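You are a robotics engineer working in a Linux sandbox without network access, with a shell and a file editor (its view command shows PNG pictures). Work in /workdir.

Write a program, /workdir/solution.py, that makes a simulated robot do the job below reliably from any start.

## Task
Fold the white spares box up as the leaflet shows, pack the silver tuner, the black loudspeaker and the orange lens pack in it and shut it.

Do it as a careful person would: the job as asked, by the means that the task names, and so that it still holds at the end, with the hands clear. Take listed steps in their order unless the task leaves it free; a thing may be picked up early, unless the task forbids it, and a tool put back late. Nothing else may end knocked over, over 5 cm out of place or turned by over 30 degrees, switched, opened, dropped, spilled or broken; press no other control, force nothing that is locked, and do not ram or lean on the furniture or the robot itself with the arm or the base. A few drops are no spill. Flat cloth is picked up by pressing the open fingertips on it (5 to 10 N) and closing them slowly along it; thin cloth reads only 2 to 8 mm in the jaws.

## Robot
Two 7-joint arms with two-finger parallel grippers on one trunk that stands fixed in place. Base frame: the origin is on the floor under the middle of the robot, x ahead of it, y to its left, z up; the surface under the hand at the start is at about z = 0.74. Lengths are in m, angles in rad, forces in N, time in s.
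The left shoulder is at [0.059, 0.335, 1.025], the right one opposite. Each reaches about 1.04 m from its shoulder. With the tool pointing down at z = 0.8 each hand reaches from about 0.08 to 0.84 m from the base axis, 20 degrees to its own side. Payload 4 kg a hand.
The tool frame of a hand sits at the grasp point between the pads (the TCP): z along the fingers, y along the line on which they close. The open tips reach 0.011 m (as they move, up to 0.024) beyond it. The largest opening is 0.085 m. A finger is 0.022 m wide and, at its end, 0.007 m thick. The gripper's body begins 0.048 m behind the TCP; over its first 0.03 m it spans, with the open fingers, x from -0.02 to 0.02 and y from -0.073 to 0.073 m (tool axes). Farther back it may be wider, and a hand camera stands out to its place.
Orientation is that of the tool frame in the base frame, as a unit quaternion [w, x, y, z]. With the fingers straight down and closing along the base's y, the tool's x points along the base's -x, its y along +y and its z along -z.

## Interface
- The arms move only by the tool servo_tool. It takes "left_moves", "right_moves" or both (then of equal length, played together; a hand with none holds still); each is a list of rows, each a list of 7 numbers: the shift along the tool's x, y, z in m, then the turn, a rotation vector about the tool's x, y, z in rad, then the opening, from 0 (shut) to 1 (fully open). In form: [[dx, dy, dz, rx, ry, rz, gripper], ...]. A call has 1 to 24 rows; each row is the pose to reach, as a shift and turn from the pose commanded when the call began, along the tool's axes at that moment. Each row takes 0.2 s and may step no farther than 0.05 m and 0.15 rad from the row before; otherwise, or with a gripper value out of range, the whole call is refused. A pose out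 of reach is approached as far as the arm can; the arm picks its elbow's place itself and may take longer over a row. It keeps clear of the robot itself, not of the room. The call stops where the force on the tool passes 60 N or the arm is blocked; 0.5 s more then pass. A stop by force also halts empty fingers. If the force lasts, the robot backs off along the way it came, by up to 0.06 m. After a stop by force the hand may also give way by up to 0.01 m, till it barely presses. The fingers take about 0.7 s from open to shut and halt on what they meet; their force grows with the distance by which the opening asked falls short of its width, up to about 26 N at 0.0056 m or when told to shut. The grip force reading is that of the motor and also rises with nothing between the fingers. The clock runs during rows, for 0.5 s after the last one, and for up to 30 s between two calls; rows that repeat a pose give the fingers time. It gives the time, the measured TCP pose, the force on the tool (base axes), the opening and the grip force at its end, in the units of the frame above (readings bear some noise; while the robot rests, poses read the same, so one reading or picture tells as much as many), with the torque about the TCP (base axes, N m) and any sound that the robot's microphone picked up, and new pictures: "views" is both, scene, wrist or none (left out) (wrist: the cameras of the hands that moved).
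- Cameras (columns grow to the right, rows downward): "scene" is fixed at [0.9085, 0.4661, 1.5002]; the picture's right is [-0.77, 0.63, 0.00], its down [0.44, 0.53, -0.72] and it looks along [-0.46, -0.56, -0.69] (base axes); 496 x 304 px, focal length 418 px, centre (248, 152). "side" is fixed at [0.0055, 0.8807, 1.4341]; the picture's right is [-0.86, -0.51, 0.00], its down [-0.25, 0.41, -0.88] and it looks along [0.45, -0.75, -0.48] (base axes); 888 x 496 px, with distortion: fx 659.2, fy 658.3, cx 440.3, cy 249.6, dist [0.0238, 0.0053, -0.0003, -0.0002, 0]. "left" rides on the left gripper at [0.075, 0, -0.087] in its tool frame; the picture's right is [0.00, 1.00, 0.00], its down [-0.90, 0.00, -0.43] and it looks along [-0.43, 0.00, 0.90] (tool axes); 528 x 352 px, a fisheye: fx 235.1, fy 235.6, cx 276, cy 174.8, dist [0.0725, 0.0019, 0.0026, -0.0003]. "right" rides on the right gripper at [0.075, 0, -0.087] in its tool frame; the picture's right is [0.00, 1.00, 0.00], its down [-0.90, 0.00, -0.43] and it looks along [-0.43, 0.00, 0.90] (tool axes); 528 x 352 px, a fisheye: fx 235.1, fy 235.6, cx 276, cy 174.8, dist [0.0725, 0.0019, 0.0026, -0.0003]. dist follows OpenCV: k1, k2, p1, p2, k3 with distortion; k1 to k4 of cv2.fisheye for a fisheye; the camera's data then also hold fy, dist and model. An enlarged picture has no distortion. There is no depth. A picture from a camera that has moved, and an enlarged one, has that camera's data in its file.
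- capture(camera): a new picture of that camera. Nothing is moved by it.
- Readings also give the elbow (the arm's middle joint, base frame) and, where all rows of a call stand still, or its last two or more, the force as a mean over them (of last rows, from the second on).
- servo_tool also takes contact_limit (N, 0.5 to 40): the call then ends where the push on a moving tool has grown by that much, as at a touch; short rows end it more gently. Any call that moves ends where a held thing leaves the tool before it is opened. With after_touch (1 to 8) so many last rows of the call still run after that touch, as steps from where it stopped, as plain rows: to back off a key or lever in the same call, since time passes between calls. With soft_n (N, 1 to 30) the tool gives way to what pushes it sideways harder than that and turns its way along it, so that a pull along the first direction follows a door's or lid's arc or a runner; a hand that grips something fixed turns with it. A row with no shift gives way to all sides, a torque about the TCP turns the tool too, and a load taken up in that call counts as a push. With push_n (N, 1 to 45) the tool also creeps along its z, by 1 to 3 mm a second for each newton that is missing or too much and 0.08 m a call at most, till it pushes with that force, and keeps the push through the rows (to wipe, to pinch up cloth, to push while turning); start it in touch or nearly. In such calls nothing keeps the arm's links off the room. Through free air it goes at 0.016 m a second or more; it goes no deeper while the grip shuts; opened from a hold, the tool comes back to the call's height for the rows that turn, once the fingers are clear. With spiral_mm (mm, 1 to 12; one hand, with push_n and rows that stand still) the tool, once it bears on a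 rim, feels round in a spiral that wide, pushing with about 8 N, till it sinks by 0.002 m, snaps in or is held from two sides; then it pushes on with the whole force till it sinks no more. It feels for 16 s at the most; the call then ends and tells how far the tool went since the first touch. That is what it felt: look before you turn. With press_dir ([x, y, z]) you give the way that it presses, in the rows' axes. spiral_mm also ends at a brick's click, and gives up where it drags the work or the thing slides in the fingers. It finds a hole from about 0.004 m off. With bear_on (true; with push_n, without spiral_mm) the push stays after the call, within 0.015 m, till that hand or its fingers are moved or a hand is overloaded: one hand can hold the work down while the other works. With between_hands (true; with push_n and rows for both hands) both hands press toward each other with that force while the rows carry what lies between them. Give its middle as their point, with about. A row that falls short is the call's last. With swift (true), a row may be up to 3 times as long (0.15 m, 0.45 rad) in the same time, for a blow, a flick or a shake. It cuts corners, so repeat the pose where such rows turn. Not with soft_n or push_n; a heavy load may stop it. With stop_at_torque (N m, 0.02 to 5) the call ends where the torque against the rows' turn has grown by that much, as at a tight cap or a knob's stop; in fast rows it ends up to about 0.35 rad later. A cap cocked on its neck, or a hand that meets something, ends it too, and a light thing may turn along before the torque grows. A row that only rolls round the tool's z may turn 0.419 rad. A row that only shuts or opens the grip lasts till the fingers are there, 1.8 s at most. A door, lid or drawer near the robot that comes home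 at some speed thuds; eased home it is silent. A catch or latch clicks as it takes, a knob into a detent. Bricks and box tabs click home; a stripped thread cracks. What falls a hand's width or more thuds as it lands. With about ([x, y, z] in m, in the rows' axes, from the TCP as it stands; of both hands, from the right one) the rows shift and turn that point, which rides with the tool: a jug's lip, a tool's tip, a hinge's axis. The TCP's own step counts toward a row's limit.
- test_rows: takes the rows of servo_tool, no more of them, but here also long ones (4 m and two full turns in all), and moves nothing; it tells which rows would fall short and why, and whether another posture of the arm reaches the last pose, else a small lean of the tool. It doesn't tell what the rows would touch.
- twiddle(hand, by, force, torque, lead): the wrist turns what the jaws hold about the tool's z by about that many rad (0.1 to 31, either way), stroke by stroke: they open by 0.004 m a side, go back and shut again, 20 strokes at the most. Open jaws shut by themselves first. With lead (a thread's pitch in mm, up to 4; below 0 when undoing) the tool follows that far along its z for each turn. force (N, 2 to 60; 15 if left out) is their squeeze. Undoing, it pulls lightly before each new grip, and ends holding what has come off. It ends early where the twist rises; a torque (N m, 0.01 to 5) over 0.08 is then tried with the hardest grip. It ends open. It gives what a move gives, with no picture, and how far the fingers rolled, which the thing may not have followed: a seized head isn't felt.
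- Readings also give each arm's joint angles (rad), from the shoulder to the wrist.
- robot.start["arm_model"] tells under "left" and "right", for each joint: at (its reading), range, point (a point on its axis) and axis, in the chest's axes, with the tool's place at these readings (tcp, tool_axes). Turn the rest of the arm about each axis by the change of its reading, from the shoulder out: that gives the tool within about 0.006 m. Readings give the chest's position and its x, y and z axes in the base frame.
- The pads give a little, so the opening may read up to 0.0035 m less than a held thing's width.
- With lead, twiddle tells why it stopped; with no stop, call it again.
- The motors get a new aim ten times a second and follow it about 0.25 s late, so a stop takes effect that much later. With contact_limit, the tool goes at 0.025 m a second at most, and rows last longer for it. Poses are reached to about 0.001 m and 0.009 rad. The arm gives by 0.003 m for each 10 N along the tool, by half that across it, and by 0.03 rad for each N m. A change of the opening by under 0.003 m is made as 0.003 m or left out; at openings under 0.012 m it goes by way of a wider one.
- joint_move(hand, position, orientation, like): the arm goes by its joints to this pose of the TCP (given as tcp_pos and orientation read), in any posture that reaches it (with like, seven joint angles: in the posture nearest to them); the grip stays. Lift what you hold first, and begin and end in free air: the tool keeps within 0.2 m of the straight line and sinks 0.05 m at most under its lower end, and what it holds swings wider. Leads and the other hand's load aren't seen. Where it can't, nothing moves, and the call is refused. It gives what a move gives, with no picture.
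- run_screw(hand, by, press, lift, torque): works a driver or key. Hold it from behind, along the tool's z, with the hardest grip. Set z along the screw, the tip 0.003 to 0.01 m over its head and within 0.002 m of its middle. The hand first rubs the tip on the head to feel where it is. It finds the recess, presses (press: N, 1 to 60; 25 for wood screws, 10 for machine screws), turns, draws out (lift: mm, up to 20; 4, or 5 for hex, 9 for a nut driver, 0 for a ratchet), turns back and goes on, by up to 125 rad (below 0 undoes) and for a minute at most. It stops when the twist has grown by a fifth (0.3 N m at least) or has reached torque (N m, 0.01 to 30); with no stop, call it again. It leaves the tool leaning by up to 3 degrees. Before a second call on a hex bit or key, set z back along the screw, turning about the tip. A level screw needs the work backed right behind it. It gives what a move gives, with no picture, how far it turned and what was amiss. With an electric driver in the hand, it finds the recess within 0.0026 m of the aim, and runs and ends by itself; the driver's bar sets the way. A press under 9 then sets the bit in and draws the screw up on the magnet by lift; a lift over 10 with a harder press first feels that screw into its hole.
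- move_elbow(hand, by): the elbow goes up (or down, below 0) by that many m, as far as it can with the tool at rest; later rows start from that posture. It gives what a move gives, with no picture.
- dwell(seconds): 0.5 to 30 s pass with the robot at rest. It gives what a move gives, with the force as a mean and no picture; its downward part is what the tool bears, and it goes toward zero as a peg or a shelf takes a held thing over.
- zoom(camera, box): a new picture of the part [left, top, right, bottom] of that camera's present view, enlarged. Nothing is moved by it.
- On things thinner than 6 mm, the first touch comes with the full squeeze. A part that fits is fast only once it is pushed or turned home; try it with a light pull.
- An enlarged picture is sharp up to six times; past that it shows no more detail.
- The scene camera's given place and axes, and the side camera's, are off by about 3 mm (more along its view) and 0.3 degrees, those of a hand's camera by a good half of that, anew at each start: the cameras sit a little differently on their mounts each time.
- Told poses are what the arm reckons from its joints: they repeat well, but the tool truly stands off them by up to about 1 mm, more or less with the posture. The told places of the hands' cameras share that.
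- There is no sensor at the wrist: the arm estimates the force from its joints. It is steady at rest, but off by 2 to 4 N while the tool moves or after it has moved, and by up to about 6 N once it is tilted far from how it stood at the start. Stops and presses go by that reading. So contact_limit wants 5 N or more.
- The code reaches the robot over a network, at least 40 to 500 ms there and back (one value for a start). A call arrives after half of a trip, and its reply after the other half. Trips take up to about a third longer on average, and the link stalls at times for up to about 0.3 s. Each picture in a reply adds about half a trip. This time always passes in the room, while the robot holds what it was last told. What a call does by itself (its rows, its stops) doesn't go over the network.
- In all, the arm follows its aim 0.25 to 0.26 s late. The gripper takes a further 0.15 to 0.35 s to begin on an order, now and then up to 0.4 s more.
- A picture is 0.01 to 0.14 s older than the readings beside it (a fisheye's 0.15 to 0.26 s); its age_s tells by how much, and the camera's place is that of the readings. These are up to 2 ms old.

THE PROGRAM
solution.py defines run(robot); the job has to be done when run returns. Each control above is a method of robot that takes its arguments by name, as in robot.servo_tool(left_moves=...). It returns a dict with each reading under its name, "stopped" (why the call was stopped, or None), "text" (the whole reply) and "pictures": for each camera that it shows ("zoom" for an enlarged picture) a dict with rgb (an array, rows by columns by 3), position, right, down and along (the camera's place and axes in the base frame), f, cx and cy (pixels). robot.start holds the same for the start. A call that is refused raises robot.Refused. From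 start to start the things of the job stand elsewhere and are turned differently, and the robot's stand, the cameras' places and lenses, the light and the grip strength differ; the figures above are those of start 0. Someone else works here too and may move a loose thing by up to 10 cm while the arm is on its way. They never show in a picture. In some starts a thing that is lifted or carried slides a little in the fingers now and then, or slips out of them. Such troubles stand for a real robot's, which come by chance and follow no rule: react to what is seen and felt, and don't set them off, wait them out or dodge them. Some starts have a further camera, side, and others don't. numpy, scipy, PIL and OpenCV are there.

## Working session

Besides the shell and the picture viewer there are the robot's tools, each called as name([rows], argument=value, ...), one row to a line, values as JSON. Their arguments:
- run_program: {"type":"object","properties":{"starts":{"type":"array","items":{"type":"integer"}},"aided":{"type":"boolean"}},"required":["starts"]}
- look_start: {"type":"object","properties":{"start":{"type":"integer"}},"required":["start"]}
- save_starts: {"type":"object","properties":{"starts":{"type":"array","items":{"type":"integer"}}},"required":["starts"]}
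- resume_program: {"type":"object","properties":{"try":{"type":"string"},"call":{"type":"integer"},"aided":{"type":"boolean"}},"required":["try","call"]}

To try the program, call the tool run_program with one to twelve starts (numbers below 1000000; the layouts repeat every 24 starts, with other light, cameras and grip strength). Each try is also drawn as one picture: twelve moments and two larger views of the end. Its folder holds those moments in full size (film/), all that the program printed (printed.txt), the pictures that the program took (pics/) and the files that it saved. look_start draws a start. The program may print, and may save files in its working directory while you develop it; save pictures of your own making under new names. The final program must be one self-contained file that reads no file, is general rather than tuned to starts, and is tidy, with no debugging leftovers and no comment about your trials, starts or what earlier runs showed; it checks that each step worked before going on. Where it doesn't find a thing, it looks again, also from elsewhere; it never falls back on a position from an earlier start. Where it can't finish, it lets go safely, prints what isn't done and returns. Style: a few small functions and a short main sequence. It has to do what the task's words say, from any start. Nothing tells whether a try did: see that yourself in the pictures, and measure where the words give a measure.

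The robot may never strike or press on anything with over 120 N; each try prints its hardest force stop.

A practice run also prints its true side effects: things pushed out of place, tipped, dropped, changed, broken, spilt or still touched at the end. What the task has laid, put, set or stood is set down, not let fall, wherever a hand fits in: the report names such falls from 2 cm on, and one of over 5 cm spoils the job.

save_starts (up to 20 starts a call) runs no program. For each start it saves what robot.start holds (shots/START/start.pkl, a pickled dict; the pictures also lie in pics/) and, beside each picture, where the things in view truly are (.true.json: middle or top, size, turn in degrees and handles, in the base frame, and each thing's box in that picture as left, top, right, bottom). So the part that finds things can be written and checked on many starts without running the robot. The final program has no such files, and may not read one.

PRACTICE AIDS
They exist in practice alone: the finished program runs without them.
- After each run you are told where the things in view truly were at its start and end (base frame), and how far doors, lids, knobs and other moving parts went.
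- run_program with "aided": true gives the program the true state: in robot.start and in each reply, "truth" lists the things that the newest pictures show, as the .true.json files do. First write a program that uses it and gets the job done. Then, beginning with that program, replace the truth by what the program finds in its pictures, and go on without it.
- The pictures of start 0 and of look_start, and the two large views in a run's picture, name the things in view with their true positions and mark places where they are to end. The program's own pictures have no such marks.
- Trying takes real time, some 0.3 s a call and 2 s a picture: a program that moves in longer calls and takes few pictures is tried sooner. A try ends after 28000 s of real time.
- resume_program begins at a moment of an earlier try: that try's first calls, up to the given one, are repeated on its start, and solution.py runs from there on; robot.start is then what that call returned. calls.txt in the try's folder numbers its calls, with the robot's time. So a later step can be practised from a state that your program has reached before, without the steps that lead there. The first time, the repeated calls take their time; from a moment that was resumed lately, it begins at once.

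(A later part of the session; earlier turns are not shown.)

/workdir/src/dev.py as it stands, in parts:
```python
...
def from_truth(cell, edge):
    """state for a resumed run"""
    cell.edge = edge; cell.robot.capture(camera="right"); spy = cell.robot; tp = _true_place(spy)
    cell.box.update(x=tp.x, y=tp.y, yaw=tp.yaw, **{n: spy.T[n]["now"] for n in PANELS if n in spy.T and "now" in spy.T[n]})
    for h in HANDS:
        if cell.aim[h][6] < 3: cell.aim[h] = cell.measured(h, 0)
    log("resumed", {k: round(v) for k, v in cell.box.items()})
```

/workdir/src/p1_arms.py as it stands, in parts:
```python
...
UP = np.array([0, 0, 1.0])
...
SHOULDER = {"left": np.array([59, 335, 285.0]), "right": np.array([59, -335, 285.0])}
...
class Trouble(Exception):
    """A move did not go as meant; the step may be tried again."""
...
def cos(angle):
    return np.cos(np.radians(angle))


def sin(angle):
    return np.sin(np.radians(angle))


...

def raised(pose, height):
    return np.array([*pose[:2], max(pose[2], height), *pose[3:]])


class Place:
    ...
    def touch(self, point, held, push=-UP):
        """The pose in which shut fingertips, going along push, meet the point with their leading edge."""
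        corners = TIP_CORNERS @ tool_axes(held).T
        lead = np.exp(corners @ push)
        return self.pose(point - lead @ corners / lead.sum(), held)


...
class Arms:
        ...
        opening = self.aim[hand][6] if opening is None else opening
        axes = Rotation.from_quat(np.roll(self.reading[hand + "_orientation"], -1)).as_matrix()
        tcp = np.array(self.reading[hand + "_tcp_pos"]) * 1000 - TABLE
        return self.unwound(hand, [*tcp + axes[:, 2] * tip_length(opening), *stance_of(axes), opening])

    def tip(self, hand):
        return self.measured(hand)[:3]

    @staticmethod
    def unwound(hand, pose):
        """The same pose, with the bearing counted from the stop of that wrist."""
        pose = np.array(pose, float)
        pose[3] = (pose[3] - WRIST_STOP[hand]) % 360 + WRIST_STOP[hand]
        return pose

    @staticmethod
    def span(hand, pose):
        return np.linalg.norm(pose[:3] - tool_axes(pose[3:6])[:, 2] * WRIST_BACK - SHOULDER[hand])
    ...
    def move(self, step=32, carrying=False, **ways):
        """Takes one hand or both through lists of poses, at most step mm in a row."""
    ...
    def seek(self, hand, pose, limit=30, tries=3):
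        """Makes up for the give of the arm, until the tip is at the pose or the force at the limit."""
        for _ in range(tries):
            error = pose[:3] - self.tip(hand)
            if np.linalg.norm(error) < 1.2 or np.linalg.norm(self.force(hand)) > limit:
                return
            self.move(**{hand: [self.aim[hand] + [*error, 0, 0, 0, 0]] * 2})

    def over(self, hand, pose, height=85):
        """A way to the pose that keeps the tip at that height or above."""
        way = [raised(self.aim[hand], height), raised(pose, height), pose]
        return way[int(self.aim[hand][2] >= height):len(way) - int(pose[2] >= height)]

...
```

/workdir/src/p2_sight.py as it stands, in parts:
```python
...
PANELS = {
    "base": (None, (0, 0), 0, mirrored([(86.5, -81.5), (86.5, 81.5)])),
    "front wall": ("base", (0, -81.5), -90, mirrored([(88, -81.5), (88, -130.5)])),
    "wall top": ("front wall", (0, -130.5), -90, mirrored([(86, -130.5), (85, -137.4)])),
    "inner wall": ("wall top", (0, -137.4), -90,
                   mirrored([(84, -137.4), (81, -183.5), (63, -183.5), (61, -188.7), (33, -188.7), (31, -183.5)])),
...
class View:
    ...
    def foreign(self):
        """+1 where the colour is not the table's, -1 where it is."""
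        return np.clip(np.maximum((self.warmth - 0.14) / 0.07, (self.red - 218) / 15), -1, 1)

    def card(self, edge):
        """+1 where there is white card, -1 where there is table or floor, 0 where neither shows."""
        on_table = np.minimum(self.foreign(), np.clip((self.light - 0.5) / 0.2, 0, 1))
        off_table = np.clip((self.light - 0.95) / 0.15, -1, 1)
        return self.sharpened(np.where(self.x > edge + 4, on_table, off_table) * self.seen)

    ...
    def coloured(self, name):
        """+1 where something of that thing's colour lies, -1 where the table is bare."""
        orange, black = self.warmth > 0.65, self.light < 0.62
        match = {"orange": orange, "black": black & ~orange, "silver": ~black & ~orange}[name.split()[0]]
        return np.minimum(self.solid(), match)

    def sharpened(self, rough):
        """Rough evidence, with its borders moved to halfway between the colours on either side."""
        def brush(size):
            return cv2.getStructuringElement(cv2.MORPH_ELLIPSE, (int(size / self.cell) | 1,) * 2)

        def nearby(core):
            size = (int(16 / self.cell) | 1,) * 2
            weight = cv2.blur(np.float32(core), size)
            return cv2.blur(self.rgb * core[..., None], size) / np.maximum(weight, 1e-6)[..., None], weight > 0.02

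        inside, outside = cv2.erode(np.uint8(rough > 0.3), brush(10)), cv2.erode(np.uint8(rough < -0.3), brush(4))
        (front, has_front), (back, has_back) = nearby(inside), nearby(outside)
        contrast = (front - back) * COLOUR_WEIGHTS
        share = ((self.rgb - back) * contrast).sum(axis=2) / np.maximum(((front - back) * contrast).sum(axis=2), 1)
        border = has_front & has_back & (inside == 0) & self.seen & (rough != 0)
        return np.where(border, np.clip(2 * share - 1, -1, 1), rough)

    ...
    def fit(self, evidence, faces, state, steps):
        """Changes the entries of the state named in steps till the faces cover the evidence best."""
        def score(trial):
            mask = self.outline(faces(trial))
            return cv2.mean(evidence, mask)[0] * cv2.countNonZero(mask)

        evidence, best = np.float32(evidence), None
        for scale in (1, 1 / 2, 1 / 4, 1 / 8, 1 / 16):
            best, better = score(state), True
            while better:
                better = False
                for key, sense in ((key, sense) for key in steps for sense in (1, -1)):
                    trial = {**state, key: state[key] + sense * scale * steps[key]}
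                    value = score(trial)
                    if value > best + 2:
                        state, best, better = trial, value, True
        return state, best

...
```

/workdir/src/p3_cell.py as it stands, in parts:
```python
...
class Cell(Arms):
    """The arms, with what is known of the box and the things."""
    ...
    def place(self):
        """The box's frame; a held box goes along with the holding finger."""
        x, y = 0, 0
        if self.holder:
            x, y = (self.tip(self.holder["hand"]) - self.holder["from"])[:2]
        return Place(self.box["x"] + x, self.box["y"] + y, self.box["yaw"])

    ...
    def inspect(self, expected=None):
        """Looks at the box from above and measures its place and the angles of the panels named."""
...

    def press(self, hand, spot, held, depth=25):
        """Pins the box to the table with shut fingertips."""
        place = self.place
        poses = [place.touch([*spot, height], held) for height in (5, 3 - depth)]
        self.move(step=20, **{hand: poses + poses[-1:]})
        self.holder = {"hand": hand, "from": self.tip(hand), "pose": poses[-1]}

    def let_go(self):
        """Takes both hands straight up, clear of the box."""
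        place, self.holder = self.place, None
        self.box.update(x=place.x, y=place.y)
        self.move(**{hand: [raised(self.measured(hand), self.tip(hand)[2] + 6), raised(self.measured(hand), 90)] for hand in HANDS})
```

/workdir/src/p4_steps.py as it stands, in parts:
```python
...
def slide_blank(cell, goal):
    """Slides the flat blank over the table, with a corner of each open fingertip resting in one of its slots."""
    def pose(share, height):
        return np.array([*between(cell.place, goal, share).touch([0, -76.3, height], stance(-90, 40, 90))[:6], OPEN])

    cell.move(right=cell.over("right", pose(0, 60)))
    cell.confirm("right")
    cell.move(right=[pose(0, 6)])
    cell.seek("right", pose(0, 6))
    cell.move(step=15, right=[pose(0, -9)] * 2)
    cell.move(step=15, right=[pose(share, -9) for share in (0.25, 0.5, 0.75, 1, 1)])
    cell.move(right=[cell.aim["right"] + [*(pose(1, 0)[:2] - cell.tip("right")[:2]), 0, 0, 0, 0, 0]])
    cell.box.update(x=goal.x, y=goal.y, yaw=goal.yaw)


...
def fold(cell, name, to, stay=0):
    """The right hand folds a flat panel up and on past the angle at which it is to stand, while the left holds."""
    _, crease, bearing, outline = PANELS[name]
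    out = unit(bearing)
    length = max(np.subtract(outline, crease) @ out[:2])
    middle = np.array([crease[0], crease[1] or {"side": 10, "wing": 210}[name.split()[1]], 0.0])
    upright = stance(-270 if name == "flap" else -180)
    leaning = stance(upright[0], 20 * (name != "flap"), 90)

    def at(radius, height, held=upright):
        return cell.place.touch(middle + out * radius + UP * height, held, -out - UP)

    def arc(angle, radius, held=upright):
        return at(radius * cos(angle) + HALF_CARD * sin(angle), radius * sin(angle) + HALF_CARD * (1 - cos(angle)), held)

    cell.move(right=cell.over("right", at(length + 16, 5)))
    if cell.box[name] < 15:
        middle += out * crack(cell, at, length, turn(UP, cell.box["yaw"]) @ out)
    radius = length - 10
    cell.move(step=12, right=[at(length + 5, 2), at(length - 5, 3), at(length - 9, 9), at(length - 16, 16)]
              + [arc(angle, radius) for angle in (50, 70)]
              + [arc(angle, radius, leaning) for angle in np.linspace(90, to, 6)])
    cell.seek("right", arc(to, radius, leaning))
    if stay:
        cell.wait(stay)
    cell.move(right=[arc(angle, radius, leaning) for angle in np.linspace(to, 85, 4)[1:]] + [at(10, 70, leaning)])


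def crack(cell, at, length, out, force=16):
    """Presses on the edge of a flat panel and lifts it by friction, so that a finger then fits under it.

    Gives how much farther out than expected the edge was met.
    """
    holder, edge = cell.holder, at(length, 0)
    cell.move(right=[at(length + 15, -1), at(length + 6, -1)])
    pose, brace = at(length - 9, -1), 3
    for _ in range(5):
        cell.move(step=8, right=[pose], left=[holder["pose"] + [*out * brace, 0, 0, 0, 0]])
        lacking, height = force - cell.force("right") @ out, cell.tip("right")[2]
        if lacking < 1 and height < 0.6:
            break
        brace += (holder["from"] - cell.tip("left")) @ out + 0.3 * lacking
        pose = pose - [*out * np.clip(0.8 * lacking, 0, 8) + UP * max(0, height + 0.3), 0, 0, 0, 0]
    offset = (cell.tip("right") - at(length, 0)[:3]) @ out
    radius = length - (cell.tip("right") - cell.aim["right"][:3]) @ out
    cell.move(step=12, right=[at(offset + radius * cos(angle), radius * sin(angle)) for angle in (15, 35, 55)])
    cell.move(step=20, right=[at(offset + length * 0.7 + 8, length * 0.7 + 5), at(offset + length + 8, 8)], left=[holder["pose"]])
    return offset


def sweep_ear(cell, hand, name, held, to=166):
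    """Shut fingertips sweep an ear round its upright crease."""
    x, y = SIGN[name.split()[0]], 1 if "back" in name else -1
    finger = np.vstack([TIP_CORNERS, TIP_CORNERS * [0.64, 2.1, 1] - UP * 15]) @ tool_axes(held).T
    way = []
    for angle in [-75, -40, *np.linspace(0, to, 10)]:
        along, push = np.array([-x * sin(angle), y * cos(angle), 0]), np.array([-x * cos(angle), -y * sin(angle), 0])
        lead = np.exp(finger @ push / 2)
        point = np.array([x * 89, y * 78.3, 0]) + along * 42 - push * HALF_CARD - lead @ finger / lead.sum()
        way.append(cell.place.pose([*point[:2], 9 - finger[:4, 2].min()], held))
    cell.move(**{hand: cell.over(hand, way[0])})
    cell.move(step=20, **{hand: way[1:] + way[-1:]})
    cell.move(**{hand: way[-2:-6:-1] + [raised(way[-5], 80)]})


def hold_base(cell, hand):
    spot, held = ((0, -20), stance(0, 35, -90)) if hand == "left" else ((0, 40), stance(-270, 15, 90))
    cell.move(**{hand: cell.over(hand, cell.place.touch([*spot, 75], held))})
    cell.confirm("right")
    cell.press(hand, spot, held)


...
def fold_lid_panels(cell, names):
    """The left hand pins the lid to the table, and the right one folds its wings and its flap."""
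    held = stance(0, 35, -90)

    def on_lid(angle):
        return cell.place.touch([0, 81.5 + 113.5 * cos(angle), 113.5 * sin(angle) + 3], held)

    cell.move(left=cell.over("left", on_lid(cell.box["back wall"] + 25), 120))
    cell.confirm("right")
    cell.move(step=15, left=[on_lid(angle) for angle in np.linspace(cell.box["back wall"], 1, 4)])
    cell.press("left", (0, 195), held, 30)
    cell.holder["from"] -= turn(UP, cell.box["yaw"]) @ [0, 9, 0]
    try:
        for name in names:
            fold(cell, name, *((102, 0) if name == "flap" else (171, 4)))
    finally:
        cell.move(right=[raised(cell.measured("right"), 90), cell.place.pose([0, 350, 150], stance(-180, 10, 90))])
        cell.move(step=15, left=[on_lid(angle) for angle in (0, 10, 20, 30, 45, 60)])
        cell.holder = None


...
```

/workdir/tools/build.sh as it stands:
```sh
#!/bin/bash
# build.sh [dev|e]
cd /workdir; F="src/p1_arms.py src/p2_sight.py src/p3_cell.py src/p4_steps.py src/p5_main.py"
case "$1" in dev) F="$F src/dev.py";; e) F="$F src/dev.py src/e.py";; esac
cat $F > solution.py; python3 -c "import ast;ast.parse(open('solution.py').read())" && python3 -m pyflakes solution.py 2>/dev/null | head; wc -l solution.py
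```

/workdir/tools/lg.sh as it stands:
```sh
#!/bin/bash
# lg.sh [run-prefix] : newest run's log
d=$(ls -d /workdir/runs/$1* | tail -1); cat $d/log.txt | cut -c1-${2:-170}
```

View /workdir/runs/069_start1/fit121.png

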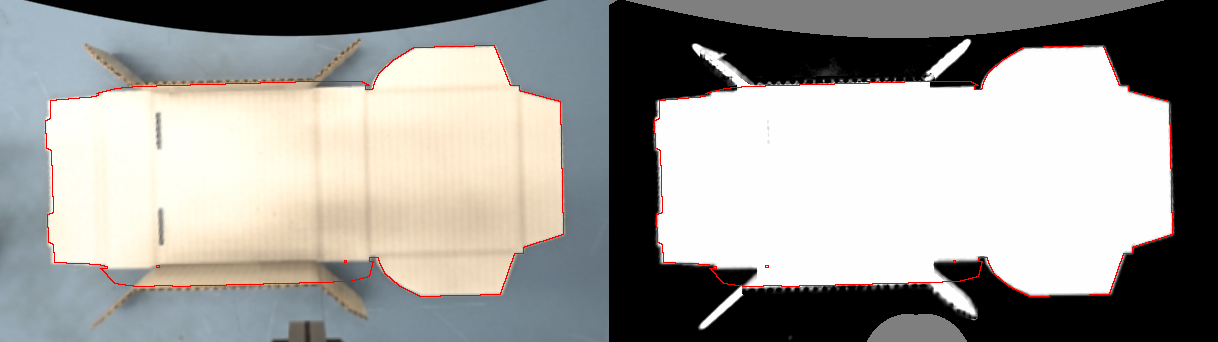

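```bash
cd /workdir
python3 - <<'E'
s=open('src/p4_steps.py').read()
a=s.index('def crack('); b=s.index('def sweep_ear')
s=s[:a]+'''def crack(cell, at, length, out):
    """Presses on the edge of a flat panel and lifts it by friction, so that a finger then fits under it.

    Gives how much farther out than expected the edge was met.
    """
    holding = cell.aim["left"]
    for force in (18, 21, 24):
        cell.move(right=[at(length + 15, 5), at(length + 15, -1), at(length + 6, -1)])
        pose = at(length - 12, -1)
        for _ in range(5):
            cell.move(step=8, right=[pose], left=[shifted(holding, out * force * 0.4)])
            offset = (cell.tip("right") - at(length, 0)[:3]) @ out
            lacking, height = force - cell.force("right") @ out, cell.tip("right")[2]
            if offset < -10 or lacking < 1.5 and height < 0.6:
                break
            pose = shifted(pose, -out * np.clip(0.8 * lacking, 0, 8) - UP * max(0, height + 0.3))
        radius = length - cell.give("right") @ out
        cell.move(step=12, right=[at(offset + radius * cos(angle), radius * sin(angle)) for angle in (15, 35, 55)])
        lifted = np.linalg.norm(cell.give("right")) > 2.5
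        cell.move(step=20, right=[at(offset + length * 0.7 + 8, length * 0.7 + 5), at(offset + length + 8, 8)], left=[holding])
        if offset < -10:
            break
        if lifted:
            return offset
    raise Trouble("an edge could not be lifted")


'''+s[b:]
s=s.replace('''[cell.aim["right"] + [*(pose(1, 0)[:2] - cell.tip("right")[:2]), 0, 0, 0, 0, 0]]''','''[shifted(cell.aim["right"], (pose(1, 0)[:3] - cell.tip("right")) * [1, 1, 0])]''')
s=s.replace('''cell.move(right=cell.over("right", at(length + 16, 5)))''','''cell.move(right=cell.over("right", at(length + 15, 5)))''')
s=s.replace('cell.press("left", (0, 195), held, 30)','cell.press("left", (0, 195), held)')
open('src/p4_steps.py','w').write(s)
s=open('src/p1_arms.py').read()
s=s.replace('''def raised(pose, height):''','''def shifted(pose, by):
    return np.array([*pose[:3] + by, *pose[3:]])


def raised(pose, height):''')
s=s.replace('''[self.aim[hand] + [*error, 0, 0, 0, 0]] * 2''','''[shifted(self.aim[hand], error)] * 2''')
s=s.replace('''    @staticmethod
    def unwound''','''    def give(self, hand):
        """How far the tip is pushed off its aim."""
        return self.tip(hand) - self.aim[hand][:3]

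    @staticmethod
    def unwound''')
open('src/p1_arms.py','w').write(s)
s=open('src/p3_cell.py').read()
a=s.index('    def press('); b=s.index('    def let_go')
s=s[:a]+'''    def press(self, hand, spot, held, depth=32):
        """Pins the box to the table with shut fingertips, without pushing it sideways."""
        pose = self.place.touch([*spot, 3], held)
        home = (SHOULDER[hand] - pose[:3]) * [1, 1, 0]
        pressing = shifted(pose, (0.3 * home / np.linalg.norm(home) - UP) * depth)
        self.move(step=20, **{hand: [shifted(pose, UP * 2), pressing, pressing]})
        self.move(**{hand: [shifted(pressing, self.force(hand) * [0.6, 0.6, 0])]})
        self.holder = {"hand": hand, "from": self.tip(hand)}

'''+s[b:]
open('src/p3_cell.py','w').write(s)
s=open('src/p2_sight.py').read()
s=s.replace('''        on_table = np.minimum(self.foreign(), np.clip((self.light - 0.5) / 0.2, 0, 1))
        off_table = np.clip((self.light - 0.95) / 0.15, -1, 1)
        return self.sharpened(np.where(self.x > edge + 4, on_table, off_table) * self.seen)''','''        off_table = np.clip((self.light - 0.95) / 0.15, -1, 1)
        return self.sharpened(np.where(self.x > edge + 4, self.foreign(), off_table) * self.seen)''')
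s=s.replace('''        border = has_front & has_back & (inside == 0) & self.seen & (rough != 0)
''','''        unlike_both = (rough > 0.3) & (share < 0)
        border = has_front & has_back & (inside == 0) & self.seen & ~unlike_both
''')
s=s.replace('''orange, black = self.warmth > 0.65, self.light < 0.62''','''orange, black = self.warmth > 0.65, self.light * np.exp(-self.warmth) < 0.68''')
s=s.replace('''                    trial = {**state, key: state[key] + sense * scale * steps[key]}
''','''                    trial = {**state, key: state[key] + sense * scale * steps[key]}
                    if key in PANELS and trial[key] < (-60 if "ear" in key else 0):
                        continue
''')
open('src/p2_sight.py','w').write(s)
E
cat > src/e.py <<'E'
def run(robot):
    cell = Cell(robot); from_truth(cell, 400); cell.mounting["right"] = np.array([0.45, -0.32, 1.6])
    hold_base(cell, "left")
    fold(cell, "near side", 138, 10)
    fold(cell, "far side", 148, 5)
    cell.let_go()
    cell.inspect({"near side": 88, "far side": 88, **{n: -15 for n in PANELS if "ear" in n.split()}})
E
sh tools/build.sh e
```

```text
954 solution.py
```

resume_program(try="069_start1", call=27, aided=true)

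```text
start 1: the program ran to its end; ended at 125 s after 31 calls; force stops 0; side effects: none; picture: runs/070_start1/film.png
truly, at the start (base frame, m): white spares box middle [0.618, -0.093, 0.741], turned 133.0 degrees; silver tuner middle [0.617, 0.163, 0.748], turned 37.0 degrees; white spares box inside top [0.617, -0.094, 0.743], turned 133.0 degrees; black loudspeaker middle [0.713, 0.167, 0.749], turned 62.0 degrees; orange lens pack middle [0.5, 0.091, 0.75], turned -46.0 degrees; black panel frame middle [0.516, 0.415, 0.744], turned -90.0 degrees; white spares box right front ear middle [0.622, 0.062, 0.741], turned to -0.0 degrees (shut 90.0, open 0.0); white spares box right back ear middle [0.465, -0.083, 0.741], turned to 0.0 degrees (shut 90.0, open 0.0); white spares box right lid wing middle [0.395, -0.162, 0.741], turned to 0.0 degrees (shut 90.0, open 0.0); white spares box right side middle [0.543, -0.011, 0.741], turned to 0.0 degrees (shut 90.0, open 0.0); white spares box back wall middle [0.54, -0.165, 0.741], turned to -0.0 degrees (shut 90.0, open 0.0); white spares box lid middle [0.466, -0.234, 0.741], turned to 0.0 degrees (shut 90.0, open 0.0); small diffuser middle [0.696, 0.405, 0.761], turned -90.0 degrees; white spares box lid flap middle [0.396, -0.299, 0.741], turned to 0.0 degrees (shut 90.0, open 0.0); white spares box left lid wing middle [0.533, -0.31, 0.741], turned to 0.0 degrees (shut 90.0, open 0.0); white spares box left back ear middle [0.616, -0.246, 0.741], turned to 0.0 degrees (shut 90.0, open 0.0)
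truly, at the end (base frame, m): white spares box middle [0.562, -0.172, 0.741], turned -179.0 degrees; silver tuner middle [0.617, 0.163, 0.748], turned 37.0 degrees; white spares box inside top [0.562, -0.174, 0.743], turned -179.0 degrees; black loudspeaker middle [0.713, 0.167, 0.749], turned 62.0 degrees; orange lens pack middle [0.5, 0.091, 0.75], turned -46.0 degrees; white spares box inner wall middle [0.56, -0.01, 0.742], turned to -0.0 degrees (shut 90.0, open 0.0); white spares box wall top middle [0.56, -0.038, 0.742], turned to -0.0 degrees (shut 90.0, open 0.0); white spares box right back ear middle [0.472, -0.279, 0.766], turned to -1.2 degrees (shut 90.0, open 0.0); white spares box right side middle [0.472, -0.173, 0.766], turned to 80.3 degrees (shut 90.0, open 0.0); white spares box front wall middle [0.561, -0.066, 0.742], turned to 0.1 degrees (shut 90.0, open 0.0); white spares box left front ear middle [0.655, -0.064, 0.766], turned to -12.1 degrees (shut 90.0, open 0.0); white spares box right front ear middle [0.47, -0.066, 0.766], turned to -1.2 degrees (shut 90.0, open 0.0); white spares box back wall middle [0.564, -0.278, 0.741], turned to 0.0 degrees (shut 90.0, open 0.0); white spares box left back ear middle [0.657, -0.276, 0.766], turned to -12.1 degrees (shut 90.0, open 0.0); white spares box left side middle [0.65, -0.171, 0.766], turned to 86.7 degrees (shut 90.0, open 0.0); white spares box lid middle [0.565, -0.379, 0.741], turned to -0.0 degrees (shut 90.0, open 0.0)
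truly, parts that move: white spares box right front ear turns from 90 (shut) to 0 (open) degrees: -0 at the start, -2.2 to 0.1 on the way, -1.2 at the end; white spares box right back ear turns from 90 (shut) to 0 (open) degrees: 0 at the start, -2.2 to 0.3 on the way, -1.2 at the end; white spares box right lid wing turns from 90 (shut) to 0 (open) degrees: 0 at the start, 0 to 0.1 on the way, 0.1 at the end; white spares box right side turns from 90 (shut) to 0 (open) degrees: 0 at the start, 0 to 135.4 on the way, 80.3 at the end; white spares box back wall turns from 90 (shut) to 0 (open) degrees: -0 at the start, -0 to 0.1 on the way, 0 at the end; white spares box lid turns from 90 (shut) to 0 (open) degrees: 0 at the start, -0.1 to 0 on the way, -0 at the end; white spares box lid flap turns from 90 (shut) to 0 (open) degrees: 0 at the start, 0 to 0 on the way, 0 at the end; white spares box left lid wing turns from 90 (shut) to 0 (open) degrees: 0 at the start, 0 to 0.1 on the way, 0.1 at the end
```

```bash
cd /workdir && sh tools/lg.sh | cut -c1-150
```

```text
resumed {'base': 0, 'front wall': 0, 'wall top': 0, 'inner wall': 0, 'back wall': 0, 'lid': 0, 'flap': 0, 'near side': 0, 'near front ear': 0, 'near b
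[2] 57s hold_base:695: L[1,-15,80]F[0,1,-2]w0 R[27,70,220]F[-1,2,0]w0 box[0,0,2]y-0t0 
[3] FIT confirm:500 q0.80 at 563.2,-173.4,180.2 err 1.0,0.0,0.0 
[4] 60s press:566: L[2,-16,4]F[3,-1,34]w0 R[28,70,221]F[-1,1,0]w0 box[0,0,1]y-0t0 
[5] 61s press:567: L[2,-15,4]F[1,1,33]w0 R[28,70,221]F[-1,1,0]w0 box[0,0,1]y-0t0 
[6] 64s fold:638: L[2,-15,4]F[1,1,33]w0 R[161,12,3]F[0,1,1]w0 box[0,0,1]y-0t0 
[7] 66s crack:658: L[2,-15,4]F[1,1,33]w0 R[152,12,-1]F[3,-1,5]w0 box[0,0,1]y-0t0 
[8] 67s crack:661: L[2,-15,4]F[-9,5,29]w0 R[146,12,0]F[19,1,11]w0 box[0,0,1]y-0t0 
[9] 69s crack:668: L[2,-15,4]F[-10,4,29]w0 R[134,15,31]F[23,4,12]w0 box[-1,0,1]y1t0 NS=40 
[10] 71s crack:670: L[2,-15,4]F[0,-1,33]w0 R[154,11,6]F[-1,1,1]w0 box[-1,0,1]y1t0 NS=15 
[11] 75s fold:642: L[2,-15,4]F[0,-1,33]w0 R[70,5,31]F[2,1,4]w0 box[-1,0,1]y1t0 NS=134 
[12] 76s seek:204: L[2,-15,4]F[-1,-1,33]w0 R[69,5,30]F[5,3,3]w0 box[-1,0,1]y1t0 NBE=-2 NFE=-2 
[13] 77s seek:204: L[2,-15,4]F[-1,-1,32]w0 R[68,3,31]F[4,3,3]w0 box[-1,0,1]y1t0 
[14] 88s fold:647: L[2,-15,4]F[-1,-1,33]w0 R[68,3,31]F[4,3,3]w0 box[0,0,1]y1t0 
[15] 90s fold:648: L[2,-15,4]F[-1,-1,33]w0 R[106,5,71]F[0,1,1]w0 box[0,0,1]y1t0 NS=80 
[16] 94s fold:638: L[2,-15,4]F[-1,-1,32]w0 R[-163,12,5]F[-1,1,0]w0 box[0,0,1]y1t0 
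[17] 96s crack:658: L[2,-15,4]F[-1,-1,32]w0 R[-153,12,-1]F[2,2,4]w0 box[-1,0,1]y1t0 
[18] 97s crack:661: L[2,-15,4]F[8,-3,35]w0 R[-147,12,3]F[-18,1,0]w0 box[0,0,1]y1t0 FS=4 
[19] 98s crack:661: L[2,-15,4]F[8,-3,35]w0 R[-148,12,1]F[-18,1,2]w0 box[-1,0,1]y1t0 FS=2 
[20] 99s crack:661: L[2,-15,4]F[8,-3,35]w0 R[-148,12,0]F[-18,1,2]w0 box[-1,0,1]y1t0 
[21] 101s crack:668: L[2,-15,4]F[8,-3,35]w0 R[-126,11,35]F[-9,2,5]w0 box[-1,0,1]y1t0 FS=58 
[22] 104s crack:670: L[2,-15,4]F[0,1,32]w0 R[-156,13,7]F[0,1,0]w0 box[-1,0,1]y1t0 FS=27 
[23] 108s fold:642: L[2,-15,4]F[0,1,32]w0 R[-70,7,30]F[-5,3,6]w0 box[-1,0,1]y1t0 FFE=-3 FBE=-3 FS=136 
[24] 109s seek:204: L[2,-15,4]F[0,1,32]w0 R[-68,7,28]F[-5,5,10]w0 box[-1,0,1]y1t0 FFE=-13 FBE=-13 FS=141 
[25] 110s seek:204: L[2,-15,4]F[0,0,32]w0 R[-67,5,26]F[-7,8,12]w0 box[-1,0,1]y1t0 FFE=-20 FBE=-20 FS=144 
[26] 112s seek:204: L[2,-15,4]F[0,0,32]w0 R[-66,3,25]F[-7,7,10]w0 box[0,0,1]y1t0 FFE=-25 FBE=-25 FS=146 
[27] 118s fold:647: L[2,-15,4]F[0,0,32]w0 R[-65,3,24]F[-7,7,10]w0 box[0,0,1]y1t0 FFE=-28 FBE=-28 
[28] 119s fold:648: L[2,-15,4]F[0,0,32]w0 R[-108,5,71]F[1,2,1]w0 box[0,0,1]y1t0 FFE=-12 FBE=-12 FS=87 
[29] 121s let_go:574: L[3,-16,91]F[1,0,-4]w0 R[-109,6,90]F[0,1,0]w0 box[1,-1,1]y1t0 
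[30] 124s inspect:487: L[0,-271,150]F[1,-2,-2]w0 R[24,71,219]F[-1,1,0]w0 box[1,-1,1]y1t0 
[31] FIT inspect:489 q0.71 at 565.3,-171.3,180.2 err 3.1,0.7,-0.5 NS 77(80) FS 86(87) NFE -1(-1) NBE 6(-1) FFE -8(-12) FBE -10(-12) 
```

```bash
cd /workdir && ls src tools && wc -l src/*.py
```

```text
src:
dev.py
e.py
p1_arms.py
p2_sight.py
p3_cell.py
p4_steps.py
p5_main.py

tools:
build.sh
cam.py
lay.py
lg.sh
mont.py
pr.sh
t1.py
t2.py
top.py
truth.py
zz.py
   86 src/dev.py
    7 src/e.py
  230 src/p1_arms.py
  205 src/p2_sight.py
  141 src/p3_cell.py
  252 src/p4_steps.py
   33 src/p5_main.py
  954 total
```

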